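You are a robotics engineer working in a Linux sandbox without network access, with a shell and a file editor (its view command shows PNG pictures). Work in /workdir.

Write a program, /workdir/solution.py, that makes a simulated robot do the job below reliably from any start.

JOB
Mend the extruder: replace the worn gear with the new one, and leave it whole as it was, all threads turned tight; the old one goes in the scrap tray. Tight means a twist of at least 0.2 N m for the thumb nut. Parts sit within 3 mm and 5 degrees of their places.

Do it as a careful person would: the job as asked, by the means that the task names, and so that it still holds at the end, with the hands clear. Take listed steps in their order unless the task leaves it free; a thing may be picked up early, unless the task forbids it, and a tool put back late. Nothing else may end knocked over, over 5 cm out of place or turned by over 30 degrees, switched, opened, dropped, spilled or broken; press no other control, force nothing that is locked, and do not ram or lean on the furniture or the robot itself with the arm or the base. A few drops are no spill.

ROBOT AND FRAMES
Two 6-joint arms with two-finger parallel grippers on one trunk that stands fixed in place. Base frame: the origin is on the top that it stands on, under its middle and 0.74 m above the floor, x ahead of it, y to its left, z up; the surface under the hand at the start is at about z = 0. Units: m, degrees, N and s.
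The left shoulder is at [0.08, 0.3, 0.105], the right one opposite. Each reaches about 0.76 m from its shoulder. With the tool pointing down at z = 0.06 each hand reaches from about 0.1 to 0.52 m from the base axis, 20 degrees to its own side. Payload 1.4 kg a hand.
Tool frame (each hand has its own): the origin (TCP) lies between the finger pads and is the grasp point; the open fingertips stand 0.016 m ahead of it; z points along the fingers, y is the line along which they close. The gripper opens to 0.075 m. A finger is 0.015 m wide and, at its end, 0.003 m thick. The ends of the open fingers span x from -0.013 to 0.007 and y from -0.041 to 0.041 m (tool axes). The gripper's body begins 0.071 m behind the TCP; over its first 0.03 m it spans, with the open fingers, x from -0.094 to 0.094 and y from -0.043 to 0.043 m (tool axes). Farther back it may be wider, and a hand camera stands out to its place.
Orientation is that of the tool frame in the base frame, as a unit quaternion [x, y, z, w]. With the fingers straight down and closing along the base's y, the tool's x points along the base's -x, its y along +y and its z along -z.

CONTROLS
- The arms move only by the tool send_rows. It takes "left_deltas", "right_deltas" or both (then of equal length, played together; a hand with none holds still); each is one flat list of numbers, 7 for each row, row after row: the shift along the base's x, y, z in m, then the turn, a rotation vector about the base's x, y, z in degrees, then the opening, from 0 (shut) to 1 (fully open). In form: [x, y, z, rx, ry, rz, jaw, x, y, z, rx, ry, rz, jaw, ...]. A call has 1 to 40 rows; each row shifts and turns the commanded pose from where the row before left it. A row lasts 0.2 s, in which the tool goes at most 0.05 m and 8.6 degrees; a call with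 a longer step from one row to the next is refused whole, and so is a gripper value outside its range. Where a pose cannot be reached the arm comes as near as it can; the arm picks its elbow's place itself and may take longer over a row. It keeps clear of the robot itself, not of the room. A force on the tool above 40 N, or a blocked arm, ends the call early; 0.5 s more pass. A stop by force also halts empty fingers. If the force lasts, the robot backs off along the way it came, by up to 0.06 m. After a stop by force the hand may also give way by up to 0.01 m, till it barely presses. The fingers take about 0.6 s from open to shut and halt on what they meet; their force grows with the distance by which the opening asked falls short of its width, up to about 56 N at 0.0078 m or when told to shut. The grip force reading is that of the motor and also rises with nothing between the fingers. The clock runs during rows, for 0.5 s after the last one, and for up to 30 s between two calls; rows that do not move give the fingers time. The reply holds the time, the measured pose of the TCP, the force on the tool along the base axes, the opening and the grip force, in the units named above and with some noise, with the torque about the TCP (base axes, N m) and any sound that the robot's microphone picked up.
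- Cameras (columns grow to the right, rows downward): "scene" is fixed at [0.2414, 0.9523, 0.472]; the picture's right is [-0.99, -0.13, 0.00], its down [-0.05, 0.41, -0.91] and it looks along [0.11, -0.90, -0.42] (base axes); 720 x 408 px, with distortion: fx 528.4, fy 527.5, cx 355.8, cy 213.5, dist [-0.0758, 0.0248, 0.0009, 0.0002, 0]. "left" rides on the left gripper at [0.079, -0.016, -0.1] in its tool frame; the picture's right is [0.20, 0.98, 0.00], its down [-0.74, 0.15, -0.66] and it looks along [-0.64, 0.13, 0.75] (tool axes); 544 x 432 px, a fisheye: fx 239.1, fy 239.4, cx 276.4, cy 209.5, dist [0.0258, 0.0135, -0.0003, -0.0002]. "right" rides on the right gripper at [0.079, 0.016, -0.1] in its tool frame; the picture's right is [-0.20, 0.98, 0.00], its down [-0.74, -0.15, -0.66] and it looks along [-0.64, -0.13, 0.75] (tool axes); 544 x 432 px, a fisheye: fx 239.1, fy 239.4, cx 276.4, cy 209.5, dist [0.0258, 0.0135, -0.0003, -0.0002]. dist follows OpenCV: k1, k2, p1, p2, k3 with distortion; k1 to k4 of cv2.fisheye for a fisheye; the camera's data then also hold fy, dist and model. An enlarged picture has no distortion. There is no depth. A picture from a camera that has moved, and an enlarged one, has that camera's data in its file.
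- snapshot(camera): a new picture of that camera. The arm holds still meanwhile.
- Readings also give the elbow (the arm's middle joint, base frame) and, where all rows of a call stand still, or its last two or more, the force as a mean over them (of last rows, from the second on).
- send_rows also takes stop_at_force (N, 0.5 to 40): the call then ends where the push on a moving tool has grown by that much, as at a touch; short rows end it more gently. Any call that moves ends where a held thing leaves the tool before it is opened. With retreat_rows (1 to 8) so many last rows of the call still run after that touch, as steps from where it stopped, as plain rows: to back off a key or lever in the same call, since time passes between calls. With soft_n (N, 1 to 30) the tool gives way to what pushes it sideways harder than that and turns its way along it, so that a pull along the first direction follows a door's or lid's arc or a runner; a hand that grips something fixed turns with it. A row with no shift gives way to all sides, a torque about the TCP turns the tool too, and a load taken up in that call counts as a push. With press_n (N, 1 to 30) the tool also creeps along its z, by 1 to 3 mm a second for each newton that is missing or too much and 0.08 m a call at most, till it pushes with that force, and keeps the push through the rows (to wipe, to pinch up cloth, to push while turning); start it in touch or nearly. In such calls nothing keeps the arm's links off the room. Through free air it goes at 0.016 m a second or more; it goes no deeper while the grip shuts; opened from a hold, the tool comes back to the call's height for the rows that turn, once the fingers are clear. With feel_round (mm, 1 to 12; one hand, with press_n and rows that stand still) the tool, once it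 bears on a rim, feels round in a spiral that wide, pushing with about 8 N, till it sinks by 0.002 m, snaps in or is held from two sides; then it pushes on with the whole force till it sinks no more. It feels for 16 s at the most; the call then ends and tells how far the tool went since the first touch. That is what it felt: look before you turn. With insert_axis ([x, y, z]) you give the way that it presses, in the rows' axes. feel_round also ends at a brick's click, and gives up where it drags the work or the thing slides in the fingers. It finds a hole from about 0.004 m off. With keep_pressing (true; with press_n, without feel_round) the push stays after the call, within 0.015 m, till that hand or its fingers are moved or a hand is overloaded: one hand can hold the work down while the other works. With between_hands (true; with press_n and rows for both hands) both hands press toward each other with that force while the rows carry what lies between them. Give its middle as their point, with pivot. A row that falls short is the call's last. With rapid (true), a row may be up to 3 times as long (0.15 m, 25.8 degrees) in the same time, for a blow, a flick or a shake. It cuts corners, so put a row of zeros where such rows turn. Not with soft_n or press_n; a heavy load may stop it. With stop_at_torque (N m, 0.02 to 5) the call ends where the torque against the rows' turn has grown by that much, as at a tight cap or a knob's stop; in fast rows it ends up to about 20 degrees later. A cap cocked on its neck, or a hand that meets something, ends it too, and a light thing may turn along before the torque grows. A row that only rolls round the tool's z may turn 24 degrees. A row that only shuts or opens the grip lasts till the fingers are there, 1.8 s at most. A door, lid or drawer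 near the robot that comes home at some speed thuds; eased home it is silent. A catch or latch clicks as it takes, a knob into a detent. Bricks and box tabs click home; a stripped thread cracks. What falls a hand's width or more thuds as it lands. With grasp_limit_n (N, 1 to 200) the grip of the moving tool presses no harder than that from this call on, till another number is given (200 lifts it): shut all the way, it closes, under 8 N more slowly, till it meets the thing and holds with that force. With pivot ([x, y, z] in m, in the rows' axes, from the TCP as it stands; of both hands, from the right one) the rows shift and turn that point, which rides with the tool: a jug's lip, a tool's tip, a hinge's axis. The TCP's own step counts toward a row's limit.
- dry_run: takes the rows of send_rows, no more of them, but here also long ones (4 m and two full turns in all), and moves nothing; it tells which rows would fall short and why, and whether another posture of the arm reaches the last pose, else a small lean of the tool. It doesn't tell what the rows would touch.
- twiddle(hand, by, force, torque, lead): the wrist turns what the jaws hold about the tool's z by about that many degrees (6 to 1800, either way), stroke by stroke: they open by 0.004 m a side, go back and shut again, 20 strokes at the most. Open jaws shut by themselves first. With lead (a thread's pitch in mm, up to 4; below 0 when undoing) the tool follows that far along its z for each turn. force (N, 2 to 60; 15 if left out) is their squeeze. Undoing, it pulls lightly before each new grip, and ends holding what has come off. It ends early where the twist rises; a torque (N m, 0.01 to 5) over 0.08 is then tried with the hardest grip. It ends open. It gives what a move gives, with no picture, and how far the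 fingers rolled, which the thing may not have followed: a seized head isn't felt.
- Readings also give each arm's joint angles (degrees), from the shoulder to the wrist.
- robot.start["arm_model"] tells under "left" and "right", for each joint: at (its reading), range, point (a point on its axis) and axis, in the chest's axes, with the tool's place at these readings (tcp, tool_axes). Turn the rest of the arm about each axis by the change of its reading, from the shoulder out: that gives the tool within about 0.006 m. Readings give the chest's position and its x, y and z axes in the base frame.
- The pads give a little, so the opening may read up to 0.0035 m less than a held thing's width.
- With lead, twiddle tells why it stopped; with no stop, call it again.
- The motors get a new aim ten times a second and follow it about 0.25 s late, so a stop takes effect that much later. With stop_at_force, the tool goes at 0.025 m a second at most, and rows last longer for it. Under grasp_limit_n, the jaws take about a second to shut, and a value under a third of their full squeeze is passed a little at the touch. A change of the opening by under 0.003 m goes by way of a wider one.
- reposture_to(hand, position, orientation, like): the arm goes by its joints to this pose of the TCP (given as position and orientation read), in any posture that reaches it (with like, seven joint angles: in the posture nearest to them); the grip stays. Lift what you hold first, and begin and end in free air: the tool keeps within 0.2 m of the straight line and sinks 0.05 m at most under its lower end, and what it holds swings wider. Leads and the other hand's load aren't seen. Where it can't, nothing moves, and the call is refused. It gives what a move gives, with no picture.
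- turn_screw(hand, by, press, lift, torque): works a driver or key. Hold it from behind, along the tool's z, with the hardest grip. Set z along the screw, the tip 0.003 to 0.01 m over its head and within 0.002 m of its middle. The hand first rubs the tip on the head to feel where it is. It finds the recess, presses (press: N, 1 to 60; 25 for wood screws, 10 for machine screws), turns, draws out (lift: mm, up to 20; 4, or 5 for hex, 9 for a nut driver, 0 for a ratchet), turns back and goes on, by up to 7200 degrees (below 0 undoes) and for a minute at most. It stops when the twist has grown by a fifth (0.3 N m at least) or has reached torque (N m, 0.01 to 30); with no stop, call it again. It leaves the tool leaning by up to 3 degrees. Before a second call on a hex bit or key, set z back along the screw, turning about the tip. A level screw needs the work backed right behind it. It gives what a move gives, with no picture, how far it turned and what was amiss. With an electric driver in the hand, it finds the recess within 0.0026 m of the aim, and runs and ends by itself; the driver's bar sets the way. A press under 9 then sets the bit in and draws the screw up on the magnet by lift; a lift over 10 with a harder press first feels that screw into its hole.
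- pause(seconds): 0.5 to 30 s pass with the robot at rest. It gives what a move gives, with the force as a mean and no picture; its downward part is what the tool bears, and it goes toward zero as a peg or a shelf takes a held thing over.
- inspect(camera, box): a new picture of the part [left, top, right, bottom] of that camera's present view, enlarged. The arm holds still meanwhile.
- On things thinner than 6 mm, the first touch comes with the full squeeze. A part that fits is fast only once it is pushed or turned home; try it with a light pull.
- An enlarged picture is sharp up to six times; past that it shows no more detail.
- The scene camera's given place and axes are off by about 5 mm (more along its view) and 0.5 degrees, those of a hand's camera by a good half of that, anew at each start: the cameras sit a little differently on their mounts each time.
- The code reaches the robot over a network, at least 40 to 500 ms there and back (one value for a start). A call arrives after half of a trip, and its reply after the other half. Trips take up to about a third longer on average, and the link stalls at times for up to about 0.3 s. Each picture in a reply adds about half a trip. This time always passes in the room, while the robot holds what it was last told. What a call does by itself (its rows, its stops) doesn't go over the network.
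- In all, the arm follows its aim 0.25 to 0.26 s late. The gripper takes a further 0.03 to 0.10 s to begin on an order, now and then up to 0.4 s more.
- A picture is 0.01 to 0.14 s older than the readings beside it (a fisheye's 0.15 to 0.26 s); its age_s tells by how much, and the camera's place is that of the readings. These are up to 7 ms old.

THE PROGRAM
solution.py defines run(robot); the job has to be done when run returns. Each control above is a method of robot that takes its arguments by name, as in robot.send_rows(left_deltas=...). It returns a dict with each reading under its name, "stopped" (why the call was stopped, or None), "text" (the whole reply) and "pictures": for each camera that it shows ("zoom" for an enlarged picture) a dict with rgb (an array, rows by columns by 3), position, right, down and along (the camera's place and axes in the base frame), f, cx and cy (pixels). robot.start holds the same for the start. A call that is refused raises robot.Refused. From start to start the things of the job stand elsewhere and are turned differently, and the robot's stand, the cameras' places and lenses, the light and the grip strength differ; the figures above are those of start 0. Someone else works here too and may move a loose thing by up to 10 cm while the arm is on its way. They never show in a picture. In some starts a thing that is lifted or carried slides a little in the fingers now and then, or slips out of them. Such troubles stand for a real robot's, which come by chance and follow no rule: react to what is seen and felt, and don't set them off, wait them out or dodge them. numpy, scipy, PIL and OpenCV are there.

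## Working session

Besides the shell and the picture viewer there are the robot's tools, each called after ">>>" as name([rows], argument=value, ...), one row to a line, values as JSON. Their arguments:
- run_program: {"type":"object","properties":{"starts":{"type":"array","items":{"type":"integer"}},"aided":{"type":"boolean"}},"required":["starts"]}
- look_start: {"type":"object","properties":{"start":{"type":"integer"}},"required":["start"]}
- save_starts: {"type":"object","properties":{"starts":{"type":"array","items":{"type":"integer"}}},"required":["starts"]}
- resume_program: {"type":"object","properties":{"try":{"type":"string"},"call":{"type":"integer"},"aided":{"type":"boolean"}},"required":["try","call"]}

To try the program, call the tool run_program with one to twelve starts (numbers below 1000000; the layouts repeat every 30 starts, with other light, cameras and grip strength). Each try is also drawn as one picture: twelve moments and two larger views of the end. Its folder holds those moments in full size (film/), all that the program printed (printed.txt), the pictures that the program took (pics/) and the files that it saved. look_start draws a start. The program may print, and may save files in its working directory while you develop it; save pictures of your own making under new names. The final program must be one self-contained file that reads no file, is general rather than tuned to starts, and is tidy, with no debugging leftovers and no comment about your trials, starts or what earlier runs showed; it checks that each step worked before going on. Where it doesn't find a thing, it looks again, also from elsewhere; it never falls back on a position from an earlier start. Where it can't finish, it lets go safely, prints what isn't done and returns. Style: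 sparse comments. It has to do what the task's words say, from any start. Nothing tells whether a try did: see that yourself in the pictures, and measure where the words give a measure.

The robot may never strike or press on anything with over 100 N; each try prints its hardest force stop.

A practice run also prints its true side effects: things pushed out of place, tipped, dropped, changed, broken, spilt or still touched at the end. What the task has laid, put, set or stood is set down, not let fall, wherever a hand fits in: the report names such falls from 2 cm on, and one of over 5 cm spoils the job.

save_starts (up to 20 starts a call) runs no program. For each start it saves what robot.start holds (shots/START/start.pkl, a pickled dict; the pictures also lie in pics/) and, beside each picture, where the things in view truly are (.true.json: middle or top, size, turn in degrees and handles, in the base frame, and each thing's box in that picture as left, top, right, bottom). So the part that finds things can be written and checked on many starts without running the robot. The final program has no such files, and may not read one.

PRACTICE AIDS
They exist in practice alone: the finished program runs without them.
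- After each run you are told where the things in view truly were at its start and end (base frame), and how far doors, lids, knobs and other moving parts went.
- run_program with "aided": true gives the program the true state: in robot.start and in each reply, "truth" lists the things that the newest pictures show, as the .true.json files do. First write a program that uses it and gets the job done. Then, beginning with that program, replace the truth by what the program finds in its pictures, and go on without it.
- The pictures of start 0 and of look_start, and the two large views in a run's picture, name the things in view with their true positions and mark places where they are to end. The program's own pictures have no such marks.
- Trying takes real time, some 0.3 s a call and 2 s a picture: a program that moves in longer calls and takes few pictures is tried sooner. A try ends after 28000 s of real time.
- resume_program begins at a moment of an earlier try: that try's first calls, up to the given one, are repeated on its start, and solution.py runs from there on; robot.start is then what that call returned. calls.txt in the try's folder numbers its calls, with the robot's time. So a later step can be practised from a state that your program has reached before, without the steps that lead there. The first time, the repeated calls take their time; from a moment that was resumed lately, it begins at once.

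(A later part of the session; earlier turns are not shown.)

```bash
cd /workdir && ls && wc -l src/*.py && cat src/10_geom.py src/25_parts.py
```

```text
__pycache__
an.py
base0.py
build.sh
dev_head.py
devlog.py
e.py
ed.py
ex1.py
ex2.py
ex3.py
ex4.py
ex5.py
ex6.py
ex7.py
ex8.py
items.pkl
lay.py
lg.py
mont.py
o1.txt
o2.txt
off.py
pics
runs
shape0.py
shots
solution.py
src
src_012
src_014
st.py
start0
t1.py
t10.py
t11.py
t12.py
t13.py
t14.py
t15.py
t16.py
t17.py
t18.py
t19.py
t2.py
t20.py
t3.py
t4.py
t5.py
t6.py
t7.py
t8.py
t9.py
v
views009.pkl
  120 src/10_geom.py
  184 src/20_shapes.py
  123 src/25_parts.py
  246 src/30_vision.py
  212 src/40_arm.py
  307 src/60_bench.py
  450 src/70_job.py
 1642 total
"""Swap the extruder's worn gear for the new one, guided by a hand camera."""
import itertools
from typing import NamedTuple

import cv2
import numpy as np
from scipy.ndimage import gaussian_filter1d
from scipy.spatial import ConvexHull
from scipy.spatial.transform import Rotation

UP = np.array([0.0, 0.0, 1.0])
DOWN = np.diag([-1.0, 1.0, -1.0])
FULL_OPENING = 0.075
PLAY = 0.014
ALL_ROUND = range(0, 360, 15)
ANY_PITCH = sorted([8, *range(-180, 180, 15)], key=abs)


class Failure(Exception):
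    """A step that could not be done."""


# ---------------------------------------------------------------- geometry

def unit(v):
    v = np.asarray(v, float)
    return v / (np.linalg.norm(v, axis=-1, keepdims=True) + 1e-12)


def norm(v):
    return float(np.linalg.norm(v))


def rot(vector):
    return cv2.Rodrigues(np.asarray(vector, float))[0]


def rotvec(R):
    return Rotation.from_matrix(R[:3, :3]).as_rotvec()


def about_z(degrees):
    return rot([0, 0, np.radians(degrees)])


def about_y(degrees):
    return rot([0, np.radians(degrees), 0])


def pose(R=None, p=(0, 0, 0)):
    T = np.eye(4)
    if R is not None:
        T[:3, :3] = R[:3, :3]
    T[:3, 3] = p
    return T


def inv(T):
    return pose(T.T, -T[:3, :3].T @ T[:3, 3])


def apply(T, points):
    return np.asarray(points, float) @ T[:3, :3].T + T[:3, 3]


def shifted(T, by):
    return pose(T, T[:3, 3] + by)


def above(T, height):
    return shifted(T, height * UP)


def twist(x, centre=np.zeros(3)):
    R = rot(x[3:])
    return pose(R, x[:3] + centre - R @ centre)


def gap(A, B):
    """Shift and turn that lead from pose B to pose A."""
    return np.r_[A[:3, 3] - B[:3, 3], rotvec(A[:3, :3] @ B[:3, :3].T)]


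def heading(v):
    return float(np.degrees(np.arctan2(v[1], v[0])))


def tilt(T):
    return float(np.degrees(np.arccos(np.clip(T[2, 2], -1, 1))))


def righted(T, degrees):
    """The orientation of T, turned toward upright by at most so much."""
    axis = unit(np.cross(T[:3, 2], UP) + 1e-6 * T[:3, 1])
    return rot(axis * np.radians(min(degrees, tilt(T)))) @ T[:3, :3]


def grasp_pose(point, yaw, pitch):
    """The tool with its pads at the point, facing along yaw and leaning that way by pitch."""
    R = about_z(yaw) @ about_y(-pitch) @ DOWN
    return pose(R, point - (0.009 + 0.0045 * abs(np.sin(np.radians(2 * pitch)))) * R[:, 2])


def corners(lo, hi):
    return np.array(list(itertools.product(*zip(lo, hi))), float)


def grid(xs, ys):
    return np.array(list(itertools.product(xs, ys, [0.0])))


def spread(mm, degrees):
    """Standard deviations of a pose, in m and rad."""
    return np.r_[np.broadcast_to(mm, 3) * 1e-3, np.radians(np.broadcast_to(degrees, 3))]


def ramp(a, lo, hi):
    return np.clip((a - lo) / (hi - lo), 0, 1)


# The extruder's frame: origin on the bench under its middle, x from the gear toward the idler.
STUD_X, STUD_TOP = 0.040, 0.082
SHAFT_X, SHAFT_TOP = -0.012, 0.066
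DECK_TOP, POST_TOP, COVER_TOP = 0.038, 0.061, 0.071

BODY = [Box((-50, -35, 0), (50, 35, 5), 1.7, 'dark'),
        Box((-50, -25, 30), (50, 25, 38), 2, 'orange'),
        Box((31, -20, 35), (49, 20, 61), 2, 'orange'),
        Box((-49, -20, 35), (-31, 20, 61), 2, 'orange'),
        Box((26, -20, 2), (41, 20, 33), 2, None),
        Box((-33, -21, 4), (9, 21, 31), 2, None),
        Box((50, -11, 0), (71.7, 11, 4.4), 0.5, None),
        Box((-71.7, -11, 0), (-50, 11, 4.4), 0.5, None),
        Cylinder(40, 3, 57, 82, 1.4, 'any'),
        Cylinder(-40, 3, 57, 82, 1.4, 'any'),
        Cylinder(-12, 4, 34, 66, 1, 'any'),
        Cylinder(14, 11, 44, 53, 0.8, 'any'),
        Cylinder(14, 4, 34, 58, 1, None)]
COVER = [Box((-52, -22, -5), (52, 22, 5), 0, 'blue')] + [
    hole(x, radius, 5 * side, side, 'blue')
    for x, radius in ((-40, 3.5), (-12, 4.5), (12, 4.5), (40, 3.5)) for side in (-1, 1)]
NUT = [Cylinder(0, 13.5, -3, 8, 0.8, 'black', 0.4), Cylinder(0, 8, -8, -1, 0.8, 'black'),
       *creases(13.5, 3.4, 8, 0.6), *creases(8, 3.4, -8, 0.6)]
GEAR = [Cylinder(0, 12.5, -10.5, 10.5, 0.8, 'any', 0.5), *creases(12.5, 4.25, 10.5, 1), *creases(12.5, 4.25, -10.5, 1)]
TRAY = tub(65, 50, 30, 10, 2.4, 5, 'red')
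LEAFLET = [Placed(Box((-211, 0, 4), (211, 1, 306), 0, 'paper'), pose(rot([-np.pi / 6, 0, 0]), (0, -0.0945, 0)))]

EXTRUDER_HULLS = [corners((-0.05, -0.035, 0), (0.05, 0.035, 0.005)),
                  corners((-0.072, -0.011, 0), (0.072, 0.011, 0.008)),
                  corners((-0.05, -0.025, 0), (0.05, 0.025, DECK_TOP)),
                  corners((0.031, -0.02, 0), (0.049, 0.02, POST_TOP)),
                  corners((-0.049, -0.02, 0), (-0.031, 0.02, POST_TOP)),
                  prism(STUD_X, 0.003, POST_TOP, STUD_TOP), prism(-STUD_X, 0.003, POST_TOP, STUD_TOP),
                  prism(SHAFT_X, 0.004, DECK_TOP, SHAFT_TOP),
                  prism(0.014, 0.011, DECK_TOP, 0.053), prism(0.014, 0.004, DECK_TOP, 0.058)]
EXTRUDER_VIEW = np.vstack([corners((-0.058, -0.043, 0), (0.058, 0.043, 0)), corners((-0.06, -0.03, 0.06), (0.06, 0.03, 0.085))])
TRAY_HULL = corners((-0.065, -0.05, 0), (0.065, 0.05, 0.03))
TRAY_FLOOR = 0.004
ROUND_THE_TRAY = [TRAY_HULL + (0.127 * i, 0.097 * j, 0) for i in (-1, 0, 1) for j in (-1, 0, 1) if i or j]
LEAFLET_HULL = np.array([(x, y, z) for x in (-0.211, 0.211) for y, z in ((-0.096, 0), (0.059, 0.266), (0.097, 0))])
TRUNK_HULLS = [prism(0, 0.05, 0, 0.1), capsule([(0, 0, 0.08), (-0.16, 0, 0.55)], 0.022), prism(-0.16, 0.022, 0.53, 0.68)]


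class Looks(NamedTuple):
    """The patch of colour by which a thing is sighted, and how much colour and outline a true find shows."""
    tone: str
    radius: float
    least_colour: float
    least_edges: int
    height: float = 0.0


class Thing:
    """Something that is known by its outline and its colour."""

    def __init__(self, name, shapes, hull, looks):
        self.name, self.shapes, self.hull, self.looks = name, shapes, hull, looks
        self.round, self.base = isinstance(shapes[0], Cylinder), -hull[:, 2].min()
        self.pose, self.mounted = None, False

    def surroundings(self, T, margin):
        return apply(T, self.hull + margin * unit(self.hull))

    def resting(self, R, place):
        return pose(R, place - (self.hull @ R.T)[:, 2].min() * UP)

    def span(self, mm, degrees):
        return spread(mm, degrees) * [1, 1, 1, 1, 1, not self.round]

    def stances(self, yaw):
        """Orientations to try in a search and their span: for a thing that stands, then for one that has fallen."""
        mm = 1000 * self.looks.radius
        if self.round:
            fallen = [about_z(a) @ about_y(b) for b in range(0, 181, 45) for a in range(0, 360, 45 if b % 180 else 360)]
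            return ([np.eye(3)], self.span((mm, mm, 6), 3)), (fallen, self.span(mm, 24))
        level = [about_z(yaw + a) for a in range(-84, 85, 14)]
        return (level, self.span((mm, mm, 6), (2, 2, 8))), (level, self.span(mm, (30, 30, 8)))


class Part(Thing):
    """A part of the extruder. Its frame is at its middle; the pads hold it `hold` above that.

    It is free of its stud or shaft when it is `depth` above its seat. A grasp is the tool's pose in its frame.
    """

    def __init__(self, name, shapes, hull, looks, hold, x, floor, pin_top):
        super().__init__(name, shapes, hull, looks)
        self.hold, self.width = hold, np.ptp(hull[:, 1])
        self.seat, self.depth = pose(p=(x, 0, floor + self.base)), pin_top - floor

    def rise(self, T):
        """How far the tool has to go up from T to lift the part clear."""
        return max(self.depth + 0.01, 0.062 - T[2, 3])

    def width_in(self, grasp):
        return 2 * self.base if abs(grasp[2, 1]) > 0.7 else self.width

    def grasps(self, pitches=ANY_PITCH):
        return [grasp_pose(self.hold * np.cos(np.radians(pitch)) * UP, yaw, pitch)
                for pitch in pitches for yaw in (ALL_ROUND if self.round else (0, 180))]

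    def makeshift_grasps(self):
        """For tight corners: by the end faces, with the very fingertips, or off the middle."""
        by_faces = [pose(rot([np.pi / 2, 0, 0])) @ grasp_pose(np.zeros(3), yaw, pitch) for pitch in ANY_PITCH for yaw in (0, 180)]
        return [pose(p=(x, 0, 0)) @ grasp @ pose(p=-back * UP) for back in (0, 0.004)
                for x in ([0] if self.round else (0, 0.02, -0.02, 0.04, -0.04)) for grasp in self.grasps() + by_faces]


def make_nut(name, x):
    hull = prism(0, 0.0135, -0.008, 0.008)
    return Part(name, NUT, hull, Looks('black', 0.011, 0.6, 45), 0.002, x, COVER_TOP, STUD_TOP)


def make_gear(name, tone, least_colour):
    hull = prism(0, 0.0125, -0.0105, 0.0105)
    return Part(name, GEAR, hull, Looks(tone, 0.012, least_colour, 45), 0.004, SHAFT_X, DECK_TOP, SHAFT_TOP)


def make_cover():
    hull = corners((-0.052, -0.022, -0.005), (0.052, 0.022, 0.005))
    return Part('cover', COVER, hull, Looks('blue', 0.03, 0.5, 80), 0.004, 0, POST_TOP, STUD_TOP)
```

```bash
cd /workdir && cat src/70_job.py
```

```text
# ---------------------------------------------------------------- picking and placing

FIRM, HARDEST = 35, 200
TURNS_TO_RIGHT = (78, 62, 0)


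class Handler(Lookout):
    def grips(self, width):
        return -0.004 < self.arm.width - width < 0.002

    def holds(self):
        return self.held is not None and self.grips(self.held.width_in(inv(self.in_hand)))

    def check_hold(self):
        """Make sure that the part is in the fingers, and see how it lies there."""
        arm, part = self.arm, self.held
        if not self.holds():
            raise Failure(f'the {part.name} has left the fingers')
        guess, axes = arm.tool @ self.in_hand, self.in_hand[:3, :3] ** 2
        picture = arm.picture(part.surroundings(guess, 0.011))
        for mm, degrees in (((6, 0.7, 7), (1.5, 14, 1.5)), ((12, 1.5, 12), (5, 35, 5))):
            fit = match(picture, part.shapes, [guess], part.span(mm @ axes, degrees @ axes), self.scenery(part))
            dev_draw(fit, 'held')  #DEV
            dev('held', part.name, f'{fit.quality:.2f}', fit.count, fmt(gap(inv(guess) @ fit.pose, np.eye(4))))  #DEV
            if fit.quality > 0.58:
                self.in_hand = inv(arm.tool) @ fit.pose
                return

    def placing(self, part, grasp, goals, yaws=ALL_ROUND):
        """The ease and the tool's pose with which a part so grasped gets to a goal, turned by any of the yaws."""
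        blocks, best = self.obstacles(part, goals[0]), (-np.inf, None)
        tips = apply(grasp, np.vstack(finger_hulls(part.width_in(grasp) + PLAY)))
        for rank, goal in enumerate(goals):
            overhang = max(0, 0.0003 - apply(goal, tips)[:, 2].min())
            for yaw in yaws if overhang < 0.012 else ():
                place = pose(about_z(yaw) @ goal[:3, :3], goal[:3, 3] + overhang * UP)
                ease = self.ease(part, place, grasp, blocks) - 0.02 * rank - 100 * overhang
                if ease > best[0]:
                    best = ease, place @ grasp
            if best[0] > 1.5:
                break
        return best

    def plan_grasp(self, part, grasps, goals, yaws=ALL_ROUND):
        """The grasp that best suits both where the part is and a goal; None where none does."""
        here = above(part.pose, max(0, -apply(part.pose, part.hull)[:, 2].min()))
        blocks, options, there, best = self.obstacles(part, here), [], {}, (-np.inf, None)
        for grasp in grasps:
            T, ease = here @ grasp, self.ease(part, here, grasp, blocks)
            if ease > -np.inf:
                awkward = (180 - tilt(T)) / 60 + 3 * abs(T[2, 1]) + 20 * norm(grasp[:3, 3])
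                options.append((ease - awkward + (part.mounted or self.in_sight(part, above(T, 0.04))), grasp))
        for ease, grasp in sorted(options, key=lambda option: -option[0]):
            if ease + 2.1 <= best[0]:
                break
            case = tuple(((goals[0] @ grasp)[2] if part.round else grasp.ravel()).round(4))
            if case not in there:
                there[case] = self.placing(part, grasp, goals, yaws)[0]
            if ease + there[case] > best[0]:
                best = ease + there[case], grasp
                note = f'lean {180 - tilt(here @ grasp):.0f}>{180 - tilt(goals[0] @ grasp):.0f} w {part.width_in(grasp):.3f}', np.round(grasp[:3, 3] * 1000), round(ease, 2), round(there[case], 2)  #DEV
        dev('plan', part.name, f'tilt {tilt(here):.0f}>{tilt(goals[0]):.0f}', best[1] is not None and ' '.join(map(str, note)))  #DEV
        return best[1]

    def take(self, part):
        self.held = part
        if part.round:
            part.pose = part.pose @ pose(about_z(heading((inv(part.pose) @ self.arm.tool)[:, 1]) - 90))
        self.in_hand = inv(self.arm.tool) @ part.pose

    def pick(self, part, grasp):
        arm = self.arm
        arm.grip(part.width_in(grasp) + PLAY)
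        self.travel(above(part.pose @ grasp, 0.04))
        if part.mounted:
            self.look()
        elif self.in_sight(part, arm.tool) > 0.5 and not self.measure(part):
            raise Failure(f'the {part.name} is not where it was')
        T = part.pose @ grasp
        arm.steer(T, [0.02])
        if not arm.line(T, stop_at_force=20):
            raise Failure(f'the fingers met something on their way to the {part.name}')
        arm.grip(0, grasp_limit_n=FIRM)
        dev('gripped', arm.width, fmt(gap(arm.tool, T)), arm.force)  #DEV
        if not self.grips(part.width_in(grasp)):
            raise Failure(f'the fingers missed the {part.name}')
        self.take(part)
        arm.line(above(T, part.rise(T)), 0.005)
        part.mounted = False
        self.check_hold()

    def release(self, T):
        arm, part = self.arm, self.held
        part.pose = arm.tool @ self.in_hand
        arm.line(pose(T, (*T[:2, 3], arm.tool[2, 3] - 0.0005)))
        arm.grip(part.width_in(inv(self.in_hand)) + PLAY)
        self.held = None
        arm.line(above(T, part.rise(T)))

    def free_spots(self, part):
        """Points on bare bench near the extruder, the handiest first; a part that is to be righted gets more room."""
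        blocks, picture, centre, radius = self.obstacles(part), self.overview(), self.extruder[:3, 3], norm(part.hull[0])
        spots = centre + grid(*[np.arange(-0.3, 0.31, 0.02)] * 2)
        room = np.min([block.distance(spots + h * UP) for block in blocks for h in (0.004, 0.1)], 0) - radius
        cramped = np.maximum((0.05 if tilt(part.pose) < 30 else 0.1) - room, 0)
        stretch = np.maximum(np.abs(np.linalg.norm(spots - self.arm.foot, axis=1) - 0.29) - 0.06, 0)
        uv = picture.pixels(spots[:, None] + np.vstack([circle(12), circle(6) / 2]) * (radius + 0.01))
        clutter = ((1 - picture.sample(picture.tones['wood'], uv)) * picture.shows(uv)).mean(1)
        cost = np.linalg.norm(spots - centre, axis=1) + 0.1 * clutter + 3 * cramped + 2 * stretch
        return spots[np.argsort(cost + (room < 0.02) + (spots[:, 0] < 0.08))[:24:2]]

    def hover(self, *choices):
        """Carry the held part to above a goal of the first list that has one in reach, and tell its pose there."""
        for goals in choices:
            T = self.placing(self.held, inv(self.in_hand), goals)[1]
            if T is not None and self.go(above(T, 0.04)):
                return T @ self.in_hand
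        raise Failure(f'the {self.held.name} lies badly in the fingers')

    def set_down(self, goal):
        arm, part = self.arm, self.held
        self.check_hold()
        T = goal @ inv(self.in_hand)
        if not arm.line(above(T, 0.008), stop_at_force=20) or not arm.lower(T, 0.008, -0.012):
            raise Failure(f'the {part.name} does not come to rest where it should')
        self.release(T)
        if tilt(goal) > 8 or not self.measure(part):
            self.locate(part)

    def parking_grasp(self, part, spots):
        for turn in TURNS_TO_RIGHT:
            goals = [part.resting(righted(part.pose, turn), spot) for spot in spots]
            for grasps in (part.grasps(), part.makeshift_grasps()):
                grasp = self.plan_grasp(part, grasps, goals)
                if grasp is not None:
                    return grasp
        raise Failure(f'there is no room to grasp the {part.name}')

    def park(self, part):
        """Put a part on bare bench, as upright as the hand can turn it in one go."""
        spots = self.free_spots(part)
        if not self.held:
            self.pick(part, self.parking_grasp(part, spots))
        stances = [righted(self.arm.tool @ self.in_hand, turn) for turn in TURNS_TO_RIGHT] + [DOWN @ self.in_hand[:3, :3]]
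        self.set_down(self.hover(*([part.resting(R, spot) for spot in spots] for R in stances)))

    def fetch(self, part, goals, yaws=ALL_ROUND, pitches=ANY_PITCH):
        """Pick the part up so that it can get to a goal, first standing it somewhere handier if need be."""
        for _ in range(5):
            grasp = self.plan_grasp(part, part.grasps(pitches), goals, yaws)
            if grasp is not None:
                return self.pick(part, grasp)
            self.park(part)
        raise Failure(f'no grasp suits the {part.name}')

    def seated(self, part):
        return norm(gap(part.pose, self.extruder @ part.seat)[:3]) < 0.0028 and tilt(part.pose) < 4

    def locate(self, part):
        """Find a part that has fallen or been moved."""
        part.mounted = False
        self.find(part, part.pose[:3, 3], fallen=True)
        if part not in self.nuts and tilt(part.pose) > 90:
            part.pose = part.pose @ pose(DOWN)
        offset = gap(part.pose, self.extruder @ part.seat)
        part.mounted = norm(offset[:2]) < 0.004 and offset[2] < part.depth
        if self.seated(part) and part not in self.nuts:
            part.pose = self.extruder @ part.seat

    def let_go(self):
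        """Free the hand: what it carries is set down, anything else is left where it is."""
        arm, part = self.arm, self.held
        if self.holds() and not part.mounted:
            self.back_off()
            self.check_hold()
            return self.park(part)
        if part:
            part.pose, self.held = arm.tool @ self.in_hand, None
        if arm.jaw == 0 and arm.width > 0.003:
            arm.grip(arm.width + 0.012)
        self.back_off()


# ---------------------------------------------------------------- the job

THREAD_PITCH = 0.001
ENTRY = 0.006


class Repair(Handler):
    def steps(self):
        return [*((f'take the {part.name} off', self.take_off, part) for part in (*self.nuts, self.cover)),
                ('put the worn gear in the scrap tray', self.scrap, self.worn),
                *((f'fit the {part.name}', self.slide_on, part) for part in (self.new, self.cover)),
                *((f'screw the {nut.name} on tight', self.screw_on, nut) for nut in self.nuts)]

    def attempt(self, step, part):
        for tried in range(8):
            try:
                if tried:
                    self.let_go()
                    self.arm.grip(FULL_OPENING)
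                    self.locate(part)
                return step(part)
            except Failure as trouble:
                dev('TROUBLE', trouble)  #DEV
                if tried == 7:
                    raise
                print(f'Trying again: {trouble}.')

    def take_off(self, part):
        if part.mounted and part in self.nuts:
            self.unscrew(part)
        for _ in range(4):
            if self.held or tilt(part.pose) > 10 or part.pose[2, 3] > 0.02:
                self.park(part)

    def find_gear_side(self):
        """With the cover off it shows which way round the extruder stands."""
        half_turn = pose(about_z(180))
        for roll in (0, 60, -60):
            if not self.go(self.over_extruder(0.125, roll)):
                continue
            picture, scores = self.arm.picture(apply(self.extruder, EXTRUDER_VIEW)), []
            for T in (self.extruder, self.extruder @ half_turn):
                fit = match(picture, self.assembly(), [T], spread(3, 0.7), self.scenery(extruder=False))
                scores.append(fit.quality + picture.share('purple', apply(fit.pose @ self.worn.seat, self.worn.hull)))
                dev('side', fit.quality, scores[-1])  #DEV
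            if np.ptp(scores) > 0.1:
                if scores[1] > scores[0]:
                    self.extruder = self.extruder @ half_turn
                    self.worn.pose = self.extruder @ self.worn.seat
                    for part in (self.cover, *self.nuts):
                        part.seat = half_turn @ part.seat
                return
        raise Failure('the worn gear does not show')

    def tray_places(self, part):
        spots = sorted(grid((-0.03, 0, 0.03), (-0.018, 0, 0.018)), key=norm)
        return [part.resting(np.eye(3), apply(self.tray.pose, spot + TRAY_FLOOR * UP)) for spot in spots]

    def scrap(self, gear):
        if self.seated(gear):
            self.find_gear_side()
        if not self.in_tray(gear.pose[:3, 3]):
            self.fetch(gear, self.tray_places(gear))
            for _ in range(3):
                place = shifted(self.hover(self.tray_places(gear)), -self.tray.pose[:3, 3])
                if self.measure(self.tray):
                    self.set_down(shifted(place, self.tray.pose[:3, 3]))
                    break
                self.find(self.tray, self.tray.pose[:3, 3])
        if self.held or not self.in_tray(gear.pose[:3, 3]):
            raise Failure(f'the {gear.name} is not in the tray')

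    def enter(self, T):
        """Lead the held part onto the end of its stud or shaft; T is the tool's pose with the part seated."""
        arm, part = self.arm, self.held
        seat = T @ self.in_hand

        def entered():
            return (arm.tool @ self.in_hand)[2, 3] < seat[2, 3] + part.depth - 0.0036

        self.travel(above(T, part.depth + 0.012))
        for offset in [np.zeros(3), np.zeros(3), *0.0012 * circle(4)]:
            for heights in ((0.007, 0.004), (0.0015,)):
                self.look()
                self.check_hold()
                T = shifted(seat, offset) @ inv(self.in_hand)
                arm.steer(above(T, part.depth), heights)
            arm.lower(above(T, part.depth), 0.0015, -ENTRY)
            for radius in (0.0012, 0.002):
                if not entered():
                    arm.wiggle(radius)
                    dev('wiggled', fmt(gap(arm.tool, above(T, part.depth))), arm.force)  #DEV
            if entered():
                self.check_hold()
            if entered():
                part.mounted = True
                return seat @ inv(self.in_hand)
            arm.line(above(T, part.depth + 0.01))
        raise Failure(f'the {part.name} does not go on')

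    def check_seat(self, part):
        """Make sure by eye that a part that was let go on the extruder sits in its place."""
        for again in (False, True):
            part.pose = self.extruder @ part.seat
            if again and self.go(self.over_extruder(0.13)):
                self.look()
            if self.measure(part) and self.seated(part):
                part.pose = self.extruder @ part.seat
                return
        raise Failure(f'the {part.name} does not sit right')

    def slide_on(self, part):
        arm, seat, yaws = self.arm, [self.extruder @ part.seat], ALL_ROUND if part.round else [0]
        if not self.seated(part):
            self.fetch(part, seat, yaws, (0, 8, 15, 25, -15))
            T = self.placing(part, inv(self.in_hand), seat, yaws)[1]
            if T is None:
                raise Failure(f'the {part.name} lies badly in the fingers')
            T = self.enter(T)
            if not arm.lower(T, part.depth - ENTRY, 0.002, 0.005):
                arm.lower(T, 0.002, -0.004)
            self.release(T)
        self.check_seat(part)

    def stroke_range(self, nut):
        """The pitch of the tool and the yaws through which it can turn this nut."""
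        place = pose(p=(self.extruder @ nut.seat)[:3, 3])
        blocks, facing, best = self.obstacles(nut), heading(place[:3, 3] - self.arm.foot), (0, 0, [])
        for pitch in (0, 4, 8, 12):
            fits = [(yaw, self.ease(nut, place, grasp_pose(nut.hold * UP, yaw, pitch), blocks) > -np.inf)
                    for yaw in facing + np.arange(-119, 120, 14)]
            for ok, group in itertools.groupby(fits, lambda fit: fit[1]):
                yaws = [yaw for yaw, _ in group]
                if ok and len(yaws) - pitch / 3 > best[0]:
                    best = len(yaws) - pitch / 3, pitch, yaws
        if len(best[2]) < 4:
            raise Failure(f'there is no room to turn the {nut.name}')
        return best[1:]

    def unscrew(self, nut):
        arm, strokes = self.arm, Strokes(self, nut)
        strokes.height = max(0.0, nut.pose[2, 3] - strokes.seat[2, 3] - 0.001)
        arm.grip(nut.width + PLAY)
        self.travel(strokes.at(0, 0.03))
        self.look()
        arm.steer(strokes.at(0), (0.015, 0))
        for stroke in itertools.count():
            arm.grip(0, grasp_limit_n=FIRM if stroke else HARDEST, rest=0)
            if not self.grips(nut.width) or strokes.height > nut.depth:
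                raise Failure(f'the {nut.name} does not come off')
            arm.follow(strokes.path(1, THREAD_PITCH), turn=16)
            strokes.height += strokes.sweep / 360 * THREAD_PITCH
            nut.pose = above(strokes.seat, strokes.height)
            dev(f'{strokes.height*1000:.1f}', arm.width, arm.force, arm.moment, fmt(gap(arm.tool, strokes.at(strokes.sweep))))  #DEV
            if strokes.height > 0.0045:
                self.take(nut)
                before = arm.tool[2, 3]
                arm.line(strokes.at(strokes.sweep, 0.005))
                dev('pull', arm.force, arm.tool[2, 3] - before)  #DEV
                if arm.tool[2, 3] - before > 0.003 and self.grips(nut.width):
                    break
                arm.line(strokes.at(strokes.sweep), rest=0)
                self.held = None
            arm.follow([nut.width + PLAY] + strokes.path(-1), turn=16)
        arm.line(strokes.at(strokes.sweep, 0.021 - strokes.height))
        nut.mounted = False
        self.check_hold()

    def screw_on(self, nut):
        arm, strokes = self.arm, Strokes(self, nut)
        if nut.mounted:
            self.unscrew(nut)
        else:
            self.fetch(nut, [strokes.seat], pitches=[strokes.pitch])

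        def carrying(angle, height):
            return pose(about_z(strokes.first + angle), strokes.seat[:3, 3] + height * UP) @ inv(self.in_hand)

        angles = [a for a in strokes.angles[::-1] if arm.joints_for(carrying(a, nut.depth + 0.007)) is not None]
        if len(angles) < 4:
            raise Failure(f'the {nut.name} lies badly in the fingers')
        self.enter(carrying(angles[0], 0))
        strokes.height = (arm.tool @ self.in_hand)[2, 3] - strokes.seat[2, 3]
        dev('thread starts', strokes.height)  #DEV
        path = [arm.joints_for(carrying(a, strokes.height - 0.002)) for a in strokes.angles[::-1] if a <= angles[0]]
        arm.line(carrying(angles[0], strokes.height - 0.002))
        arm.follow(itertools.takewhile(lambda q: q is not None, path), turn=16)
        self.held, nut.pose = None, arm.tool @ self.in_hand
        self.run_down(nut, strokes)
        arm.grip(nut.width + PLAY)
        arm.line(strokes.at(strokes.angle(), 0.02))
        self.check_seat(nut)

    def run_down(self, nut, strokes):
        """Turn a nut that has caught its thread until the twist rises, then tighten it."""
        arm, idle = self.arm, []
        while strokes.height > -0.003:
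            strokes.height -= (strokes.sweep - strokes.angle()) / 360 * THREAD_PITCH
            arm.follow([nut.width + PLAY] + strokes.path(1, start=strokes.angle()), turn=16)
            if len(idle) > 2 and idle[-1] - np.median(idle[:-1]) > 0.15:
                if self.tighten(strokes, np.median(idle[:-1])):
                    return
                idle.pop()
                continue
            arm.grip(0, grasp_limit_n=FIRM, rest=0)
            if not self.grips(nut.width) or len(idle) > 60:
                break
            free = arm.follow(strokes.path(-1, 2 * THREAD_PITCH), turn=16, stop_at_torque=0.3)
            idle.append(strokes.torque(0) if free else 1.0)
            dev(f'{strokes.height*1000:.1f}', arm.width, arm.force, arm.moment, fmt(gap(arm.tool, strokes.at(0))), idle[-1])  #DEV
        raise Failure(f'the {nut.name} does not get tight')

    def tighten(self, strokes, idle):
        self.arm.grip(0, grasp_limit_n=HARDEST)
        torques = [0.0]
        for angle in np.arange(strokes.sweep - 8, max(0, strokes.sweep - 120), -5):
            self.arm.line(strokes.at(angle))
            torques.append(strokes.torque(angle) - idle)
            dev('tighten', angle, self.arm.width, self.arm.force, self.arm.moment, f'{strokes.angle() - angle:.2f} {torques[-1]:.2f}')  #DEV
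            if min(torques[-2:]) > 0.4:
                return True
        return np.mean(torques[-3:]) > 0.3


class Strokes:
    """The hand's poses as it turns a thumb nut; angles run from 0 to sweep, the way that undoes it."""

    def __init__(self, job, nut):
        self.arm, self.seat, self.hold, self.height = job.arm, job.extruder @ nut.seat, nut.hold, 0.0
        self.pitch, yaws = job.stroke_range(nut)
        dev('strokes', self.pitch, len(yaws))  #DEV
        self.first, self.sweep, self.angles = yaws[0], yaws[-1] - yaws[0], np.array(yaws) - yaws[0]

    def at(self, angle, lift=0.0):
        point = self.seat[:3, 3] + (self.hold + max(self.height, 0) + lift) * UP
        return grasp_pose(point, self.first + angle, self.pitch)

    def angle(self):
        middle = self.sweep / 2
        return (heading(-self.arm.tool[:, 0]) - self.first - middle + 180) % 360 - 180 + middle

    def path(self, way, lead=0.0, start=-1):
        angles = self.angles[self.angles > start][::way]
        return self.arm.path(self.at(angle, (angle - angles[0]) / 360 * lead) for angle in angles)

    def torque(self, angle):
        """The twist on the nut, from the motors' reading and from how far the soft wrist lags behind angle."""
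        return (self.arm.moment[2] + (self.angle() - angle) / 6.5) / 2


def run(robot):
    job = Repair(robot)
    steps = job.steps()
    try:
        job.survey()
        while steps:
            dev_state(job, 8 - len(steps))  #DEV
            job.attempt(*steps[0][1:])
            steps.pop(0)
        print('The extruder is mended.')
    except (Failure, robot.Refused) as trouble:
        print(f'Giving up: {trouble}. Not done: {"; ".join(step[0] for step in steps)}.')
    try:
        job.let_go()
        job.travel(job.arm.home)
    except (Failure, robot.Refused) as trouble:
        print(f'The hand stays where it is: {trouble}.')
```

```bash
cd /workdir && cat src/60_bench.py
```

```text
# ---------------------------------------------------------------- getting about

class Bench:
    """Where everything is, and how the working arm moves among it."""

    def __init__(self, robot):
        self.arms = [Arm(robot, side) for side in ('left', 'right')]
        self.nuts = [make_nut('first thumb nut', STUD_X), make_nut('second thumb nut', -STUD_X)]
        self.cover = make_cover()
        self.worn, self.new = make_gear('worn gear', 'purple', 0.01), make_gear('new gear', 'brass', 0.12)
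        self.tray = Thing('scrap tray', TRAY, TRAY_HULL, Looks('red', 0.045, 0.5, 70, 0.015))
        self.leaflet = Thing('leaflet', LEAFLET, LEAFLET_HULL, Looks('paper', 0.13, 0.15, 120, 0.13))
        self.things = [*self.nuts, self.cover, self.worn, self.new, self.tray, self.leaflet]
        self.arm, self.extruder, self.held, self.in_hand = self.arms[0], None, None, None

    def known(self, but=None):
        return [t for t in self.things if t.pose is not None and t is not self.held and t is not but]

    def in_tray(self, point):
        return self.tray.pose is not None and (np.abs(apply(inv(self.tray.pose), point)) < (0.06, 0.045, 0.03)).all()

    def obstacles(self, but=None, at=None):
        """What the hand has to keep off when it works at that pose."""
        hulls = TRUNK_HULLS + [hull for arm in self.arms for hull in arm.links()[:2 if arm is self.arm else None]]
        blocks = [Block(hull, 0.012) for hull in hulls]
        if self.extruder is not None:
            blocks += [Block(apply(self.extruder, hull)) for hull in EXTRUDER_HULLS]
        for thing in self.known(but):
            hollow = thing is self.tray and at is not None and self.in_tray(at[:3, 3])
            margin = {self.tray: 0.002, self.leaflet: 0.01}.get(thing, 0.0)
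            blocks += [Block(apply(thing.pose, hull), margin) for hull in (ROUND_THE_TRAY if hollow else [thing.hull])]
        return blocks

    def clearance(self, q, blocks, width, travelling=False):
        centres, radii = self.arm.spheres(q, width)
        if travelling and self.held:
            load = apply(self.arm.tool_at(q) @ self.in_hand, self.held.hull)
            load = np.vstack([load, *((load + np.roll(load, k, 0)) / 2 for k in (2, 4))])
            centres, radii = np.vstack([centres, load]), np.r_[radii, np.zeros(len(load))]
        heights = centres[:, 2] - radii
        if not travelling and heights.min() > -0.0005:
            heights = heights[FINGERTIP_SPHERES:]
        return min(heights.min(), *((block.distance(centres) - radii).min() for block in blocks))

    def leaning(self, T):
        """Joint readings for T, with the tool leaning outward as far as the reach needs."""
        across = np.cross(unit((T[:3, 3] - self.arm.foot) * [1, 1, 0]), UP)
        for lean in range(0, 65, 5):
            q = self.arm.joints_for(pose(rot(across * np.radians(lean)) @ T[:3, :3], T[:3, 3]), 1.5)
            if q is not None:
                return q
        return None

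    def way_to(self, T):
        """A path of joint readings through free air to T, as low as can be; None where there is none."""
        arm, blocks = self.arm, self.obstacles()
        ends = start, goal = arm.q, self.leaning(T)
        if goal is None or self.clearance(goal, blocks, arm.width, True) < 0:
            return None
        wanted = min(0.02, *(self.clearance(q, blocks, arm.width, True) - 0.001 for q in ends))

        def raised(q, height, reach=1.0):
            T = arm.tool_at(q)
            T[:2, 3] = arm.foot[:2] + reach * (T[:2, 3] - arm.foot[:2])
            return self.leaning(above(T, max(0, height - T[2, 3])))

        def routes():
            if wanted > 0:
                yield []
            for height in (0.08, 0.11, 0.135, 0.17):
                if wanted > 0 or height > arm.tool[2, 3] + 0.02:
                    yield [raised(q, height) for q in ends]
            for height, reach in ((0.15, 0.75), (0.15, 1.25), (0.15, 0.55), (0.22, 1), (0.22, 0.6)):
                yield [raised(start, height), *(raised(q, height, reach) for q in ends), raised(goal, height)]

        best = min(0.003, wanted - 0.001), None
        for via in routes():
            if any(q is None for q in via):
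                continue
            knots = [start, *via, goal]
            path = [q for a, b in zip(knots, knots[1:])
                    for q in np.linspace(a, b, 2 + int((np.abs(b - a) / [0.05, 0.05, 0.05, 0.1, 0.1, 0.12]).max()))[1:]]
            room = min(self.clearance(q, blocks, arm.width, True) for q in path)
            if room > best[0]:
                best = room, path
            if room >= wanted:
                break
        dev('way', len(via), len(best[1] or []), f'{best[0]:.3f} of {wanted:.3f}')  #DEV
        return best[1]

    def go(self, T):
        path = self.way_to(T)
        return path is not None and self.arm.follow(path, 0.035, 8.4, rest=2)

    def travel(self, T):
        if not self.go(T):
            raise Failure('there is no clear way for the arm')

    def back_off(self):
        path = [self.leaning(above(self.arm.tool, height)) for height in (0.01, 0.02, 0.03, 0.04)]
        if self.arm.tool[2, 3] < 0.12:
            self.arm.follow([q for q in path if q is not None], 0.01)

    def ease(self, part, place, grasp, blocks):
        """How comfortably the hand grasps the part at that place and lifts it; minus infinity where it cannot."""
        T, opening, room, slack = place @ grasp, part.width_in(grasp) + PLAY, 0.012, 10
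        for height in (0, part.rise(T)):
            q = self.arm.joints_for(above(T, height), 1.5) if T[2, 2] < -0.6 and room > 0.001 else None
            if q is None:
                return -np.inf
            room, slack = min(room, self.clearance(q, blocks, opening)), min(slack, self.arm.slack(q))
        outward = -T[:2, 0] @ unit((T[:3, 3] - self.arm.foot)[:2])
        return room / 0.012 + slack / 10 + 0.1 * outward if room > 0.001 else -np.inf


# ---------------------------------------------------------------- looking

class Lookout(Bench):
    """Finds things. An eye is a function that takes a picture, enlarged round the points that it is given."""

    def __init__(self, robot):
        super().__init__(robot)
        self.camera = Camera(robot, 'scene')
        self.camera_pose = self.camera.lens.pose

    def overview(self, points=None):
        picture = self.camera.picture(self.camera_pose, points)
        for hull in TRUNK_HULLS + [hull for arm in self.arms for hull in arm.links()]:
            picture.hidden |= picture.silhouette(hull)
        return picture

    def assembly(self, but=None):
        return BODY + [Placed(s, inv(self.extruder) @ t.pose) for t in self.known(but) if t.mounted for s in t.shapes]

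    def scenery(self, but=None, extruder=True):
        """The bodies that may hide something."""
        bodies = [(t.shapes, t.pose) for t in self.known(but) if not t.mounted]
        if self.held and self.held is not but:
            bodies.append((self.held.shapes, self.arm.tool @ self.in_hand))
        return bodies + [(self.assembly(but), self.extruder)] if extruder and self.extruder is not None else bodies

    def in_sight(self, thing, tool):
        """The share of a thing that the hand camera sees with the tool at that pose."""
        points = apply(thing.pose, 0.6 * thing.hull)
        return (first_hit(self.scenery(thing), (tool @ self.arm.mount)[:3, 3], points) == 1).mean()

    def sightings(self, picture, thing):
        """The places where the picture shows a patch like the thing's, the likeliest first."""
        looks, scenery = thing.looks, self.scenery(thing)
        places = grid(np.arange(-0.1, 0.9, looks.radius / 3), np.arange(-0.8, 0.8, looks.radius / 3))
        if self.extruder is not None and isinstance(thing, Part):
            near = np.linalg.norm(places - self.extruder[:3, 3], axis=1) < 0.08
            places[near, 2] = 10 - 10 * first_hit(scenery[-1:], apply(self.extruder, 10 * UP), places[near])
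        lift = (looks.height + thing.base) * UP
        score = picture.patches(looks.tone, places + lift, looks.radius)
        places, score = places[score > 0.08], score[score > 0.08]
        free = first_hit(scenery, picture.pose[:3, 3], 2 * (places + lift) - picture.pose[:3, 3])
        score *= 0.4 * (free > 0.5) + 0.6 * (free == 1)
        centre, within = ((0.3, 0, 0), 0.5) if thing.pose is None else (thing.pose[:3, 3] * [1, 1, 0], 0.2)
        score /= 1 + (np.linalg.norm(places - centre, axis=1) / within) ** 2
        uv = picture.pixels(places + lift)
        while score.max(initial=0) > 0.04:
            i = score.argmax()
            dev('sighting', thing.name, np.round(places[i], 3).tolist(), f'{score[i]:.2f}')  #DEV
            yield places[i]
            score[np.linalg.norm(uv - uv[i], axis=1) < 1.5 * looks.radius * picture.scale(places[i] + lift)] = 0

    def examine(self, eye, thing, *searches):
        """The best fit of the thing in an enlarged picture; its quality is 0 where it cannot be right.

        Each search is a list of guesses and the span by which they may be off.
        """
        picture = eye(np.vstack([thing.surroundings(T, span[0] + 0.004) for guesses, span in searches for T in guesses]))
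        scenery = self.scenery(thing)
        fits = [match(picture, thing.shapes, *search, scenery) for search in searches]
        if len(searches) > 1:
            fits.append(match(picture, thing.shapes, [max(fits, key=lambda fit: fit.merit).pose], thing.span(3, 10), scenery))
        fit = max(fits, key=lambda fit: fit.merit)
        hull, looks = apply(fit.pose, thing.hull), thing.looks
        dev_draw(fit, thing.name.split()[-1])  #DEV
        dev('examine', thing.name, f'{fit.quality:.2f} {fit.count} tone {picture.share(looks.tone, hull):.2f} tilt {tilt(fit.pose):.0f}', np.round(fit.pose[:3, 3] * 1000, 1).tolist(), *[f'{f.quality:.2f}/{f.count}/{tilt(f.pose):.0f}' for f in fits[:-1]])  #DEV
        sunk = hull[:, 2].min() < (-0.04 if self.extruder is None else -0.018)
        twin = any(t.shapes is thing.shapes and norm(gap(t.pose, fit.pose)[:3]) < 0.012 for t in self.known(thing))
        if sunk or twin or fit.count < looks.least_edges or picture.share(looks.tone, hull) < looks.least_colour:
            fit.quality = 0.0
        return fit

    def recognise(self, eye, thing, place, fallen, *hints):
        yaw = heading(place) - 90 if thing.pose is None else heading(thing.pose[:, 0])
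        doubt = spread(20, (4, 4, 0)) * (eye != self.overview and self.extruder is None)
        searches = [([thing.resting(R, place) for R in stances], span + doubt) for stances, span in thing.stances(yaw)]
        return self.examine(eye, thing, *searches[:1 + fallen], *hints)

    def spot(self, eye, thing, fallen=False, wanted=0.7):
        """Look for a thing with one eye; tell whether it was found."""
        for place in itertools.islice(self.sightings(eye(), thing), 3):
            fit = self.recognise(eye, thing, place, fallen)
            if fit.quality > wanted:
                thing.pose = fit.pose
                return True
        return False

    def eyes(self, near):
        """Eyes to search with, the arm moving on between them: round a point, then over the whole bench."""
        yield from (self.arm.picture, self.overview)
        facing, reach = heading(near - self.arm.foot), norm((near - self.arm.foot)[:2])
        close = [(facing, reach + out, roll) for out, roll in ((0, 0), (0, 100), (0, -100), (0.14, 0), (-0.1, 0))]
        for yaw, distance, roll in close + [(yaw, r, 0) for r in (0.25, 0.42) for yaw in (-80, -40, 0, 40, 80)]:
            point = self.arm.foot + about_z(yaw) @ (np.clip(distance, 0.2, 0.5), 0, 0.135)
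            if self.go(grasp_pose(point, yaw + roll, 0)):
                yield from (self.arm.picture, self.overview)

    def confirm(self, thing, fallen):
        """Go close to a thing to see how it lies; tell whether it is there."""
        place = thing.pose[:3, 3] * [1, 1, 0]
        facing, heights = heading(place - self.arm.foot), apply(thing.pose, thing.hull)[:, 2]
        views = [grasp_pose(place + (heights.max() + h) * UP, facing + roll, 0)
                 for h in (0.05, 0.1) for roll in (0, 50, -50, 100, -100)]
        if not any(self.in_sight(thing, T) > share and self.go(T) for share in (0.95, 0.5) for T in views):
            return True
        fit = self.recognise(self.arm.picture, thing, place + max(0, heights.min()) * UP, fallen, ([thing.pose], thing.span(8, 5)))
        thing.pose = fit.pose
        return fit.quality > 0.6

    def find(self, thing, near, fallen=False):
        last = thing.pose
        for k, eye in enumerate(self.eyes(near)):
            if self.spot(eye, thing, fallen, 0.6 if fallen or k > 7 else 0.7):
                if self.extruder is None or self.confirm(thing, fallen):
                    dev_truth(self, thing, thing.pose)  #DEV
                    return
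            thing.pose = last
        raise Failure(f'the {thing.name} is nowhere to be seen')

    def measure(self, thing):
        """Take a close look at a thing; tell whether it is about where it was thought to be."""
        fit = self.examine(self.arm.picture, thing, ([thing.pose], thing.span((12, 12, 8), (4, 4, 6))))
        dev('measure', fmt(gap(fit.pose, thing.pose)))  #DEV
        if fit.quality > 0.6:
            thing.pose = fit.pose
            dev_truth(self, thing, thing.pose)  #DEV
        return fit.quality > 0.6

    def look(self, span=spread(3, 0.7)):
        """Learn where the hand truly is from a picture of the extruder."""
        picture = self.arm.picture(apply(self.extruder, EXTRUDER_VIEW + np.sign(EXTRUDER_VIEW) * span[:3] * [1, 1, 0]))
        for wider, wanted in ((1, 0.75), (3, 0.6)):
            fit = match(picture, self.assembly(), [self.extruder], wider * span, self.scenery(extruder=False), wider + 1)
            dev_draw(fit, 'look')  #DEV
            if fit.quality > wanted and fit.count > 40:
                dev(f'look {fit.quality:.2f} {fit.count}')  #DEV
                self.arm.learn(fit, self.extruder)
                return True
            dev('poor look', fit.quality, fit.count)  #DEV
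        return False

    def over_extruder(self, height, roll=0):
        return grasp_pose(apply(self.extruder, height * UP), heading(self.extruder[:3, 3] - self.arm.foot) + roll, 0)

    def calibrate(self):
        """Look at the extruder from three sides to learn how the arm's readings are off; tell whether it showed."""
        arm = self.arm
        arm.anchor = apply(self.extruder, COVER_TOP * UP)
        found_fingers, looks = arm.find_fingers(), 0
        for height, roll in ((0.15, 0), (0.125, 70), (0.125, -70), (0.14, 35), (0.14, -35)):
            if (looks < 3 or not found_fingers) and self.go(self.over_extruder(height if looks else 0.15, roll)):
                found_fingers = found_fingers or arm.find_fingers()
                looks += found_fingers and self.look(spread(8, 1.5) if looks else spread((25, 25, 14), (4, 4, 6)))
        return looks > 0

    def elbow_room(self, arm):
        return 0 if self.leaflet.pose is None else -apply(inv(self.leaflet.pose), arm.home[:3, 3])[1]

    def find_extruder(self):
        """Find the extruder, choose the arm that works on it and check with that arm's camera."""
        parts = [self.cover, *self.nuts, self.worn]
        shapes = BODY + [Placed(s, part.seat) for part in parts[:-1] for s in part.shapes]
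        hull = corners((-0.052, -0.025, 0), (0.052, 0.025, 0.075))
        whole = Thing('extruder', shapes, hull, Looks('blue', 0.03, 0.1, 150, 0.066))
        self.arm, other = sorted(self.arms, key=self.elbow_room, reverse=True)
        for eye in itertools.chain([self.overview, other.picture], self.eyes(np.array([0.3, 0, 0]))):
            if not self.spot(eye, whole, wanted=0.62):
                continue
            self.extruder = pose(about_z(heading(whole.pose[:, 0])), whole.pose[:3, 3] * [1, 1, 0])
            for part in parts:
                part.pose, part.mounted = self.extruder @ part.seat, True
            nearest = min(self.arms, key=lambda arm: norm(self.extruder[:3, 3] - arm.foot) - 0.1 * self.elbow_room(arm))
            if nearest is not self.arm:
                self.go(self.arm.home)
                self.arm = nearest
            if self.calibrate():
                if eye == self.overview:
                    self.camera_pose = self.extruder @ inv(whole.pose) @ self.camera_pose
                return
            for thing in (*parts, whole):
                thing.pose = self.extruder = None
        raise Failure('the extruder is nowhere to be seen')

    def survey(self):
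        any(self.spot(eye, self.leaflet, wanted=0.82) for eye in (self.overview, *(arm.picture for arm in self.arms)))
        self.find_extruder()
        if self.leaflet.pose is None:
            any(self.spot(eye, self.leaflet, wanted=0.8) for eye in itertools.islice(self.eyes(self.extruder[:3, 3]), 8))
        for thing in (self.tray, self.new):
            self.find(thing, self.extruder[:3, 3])
```

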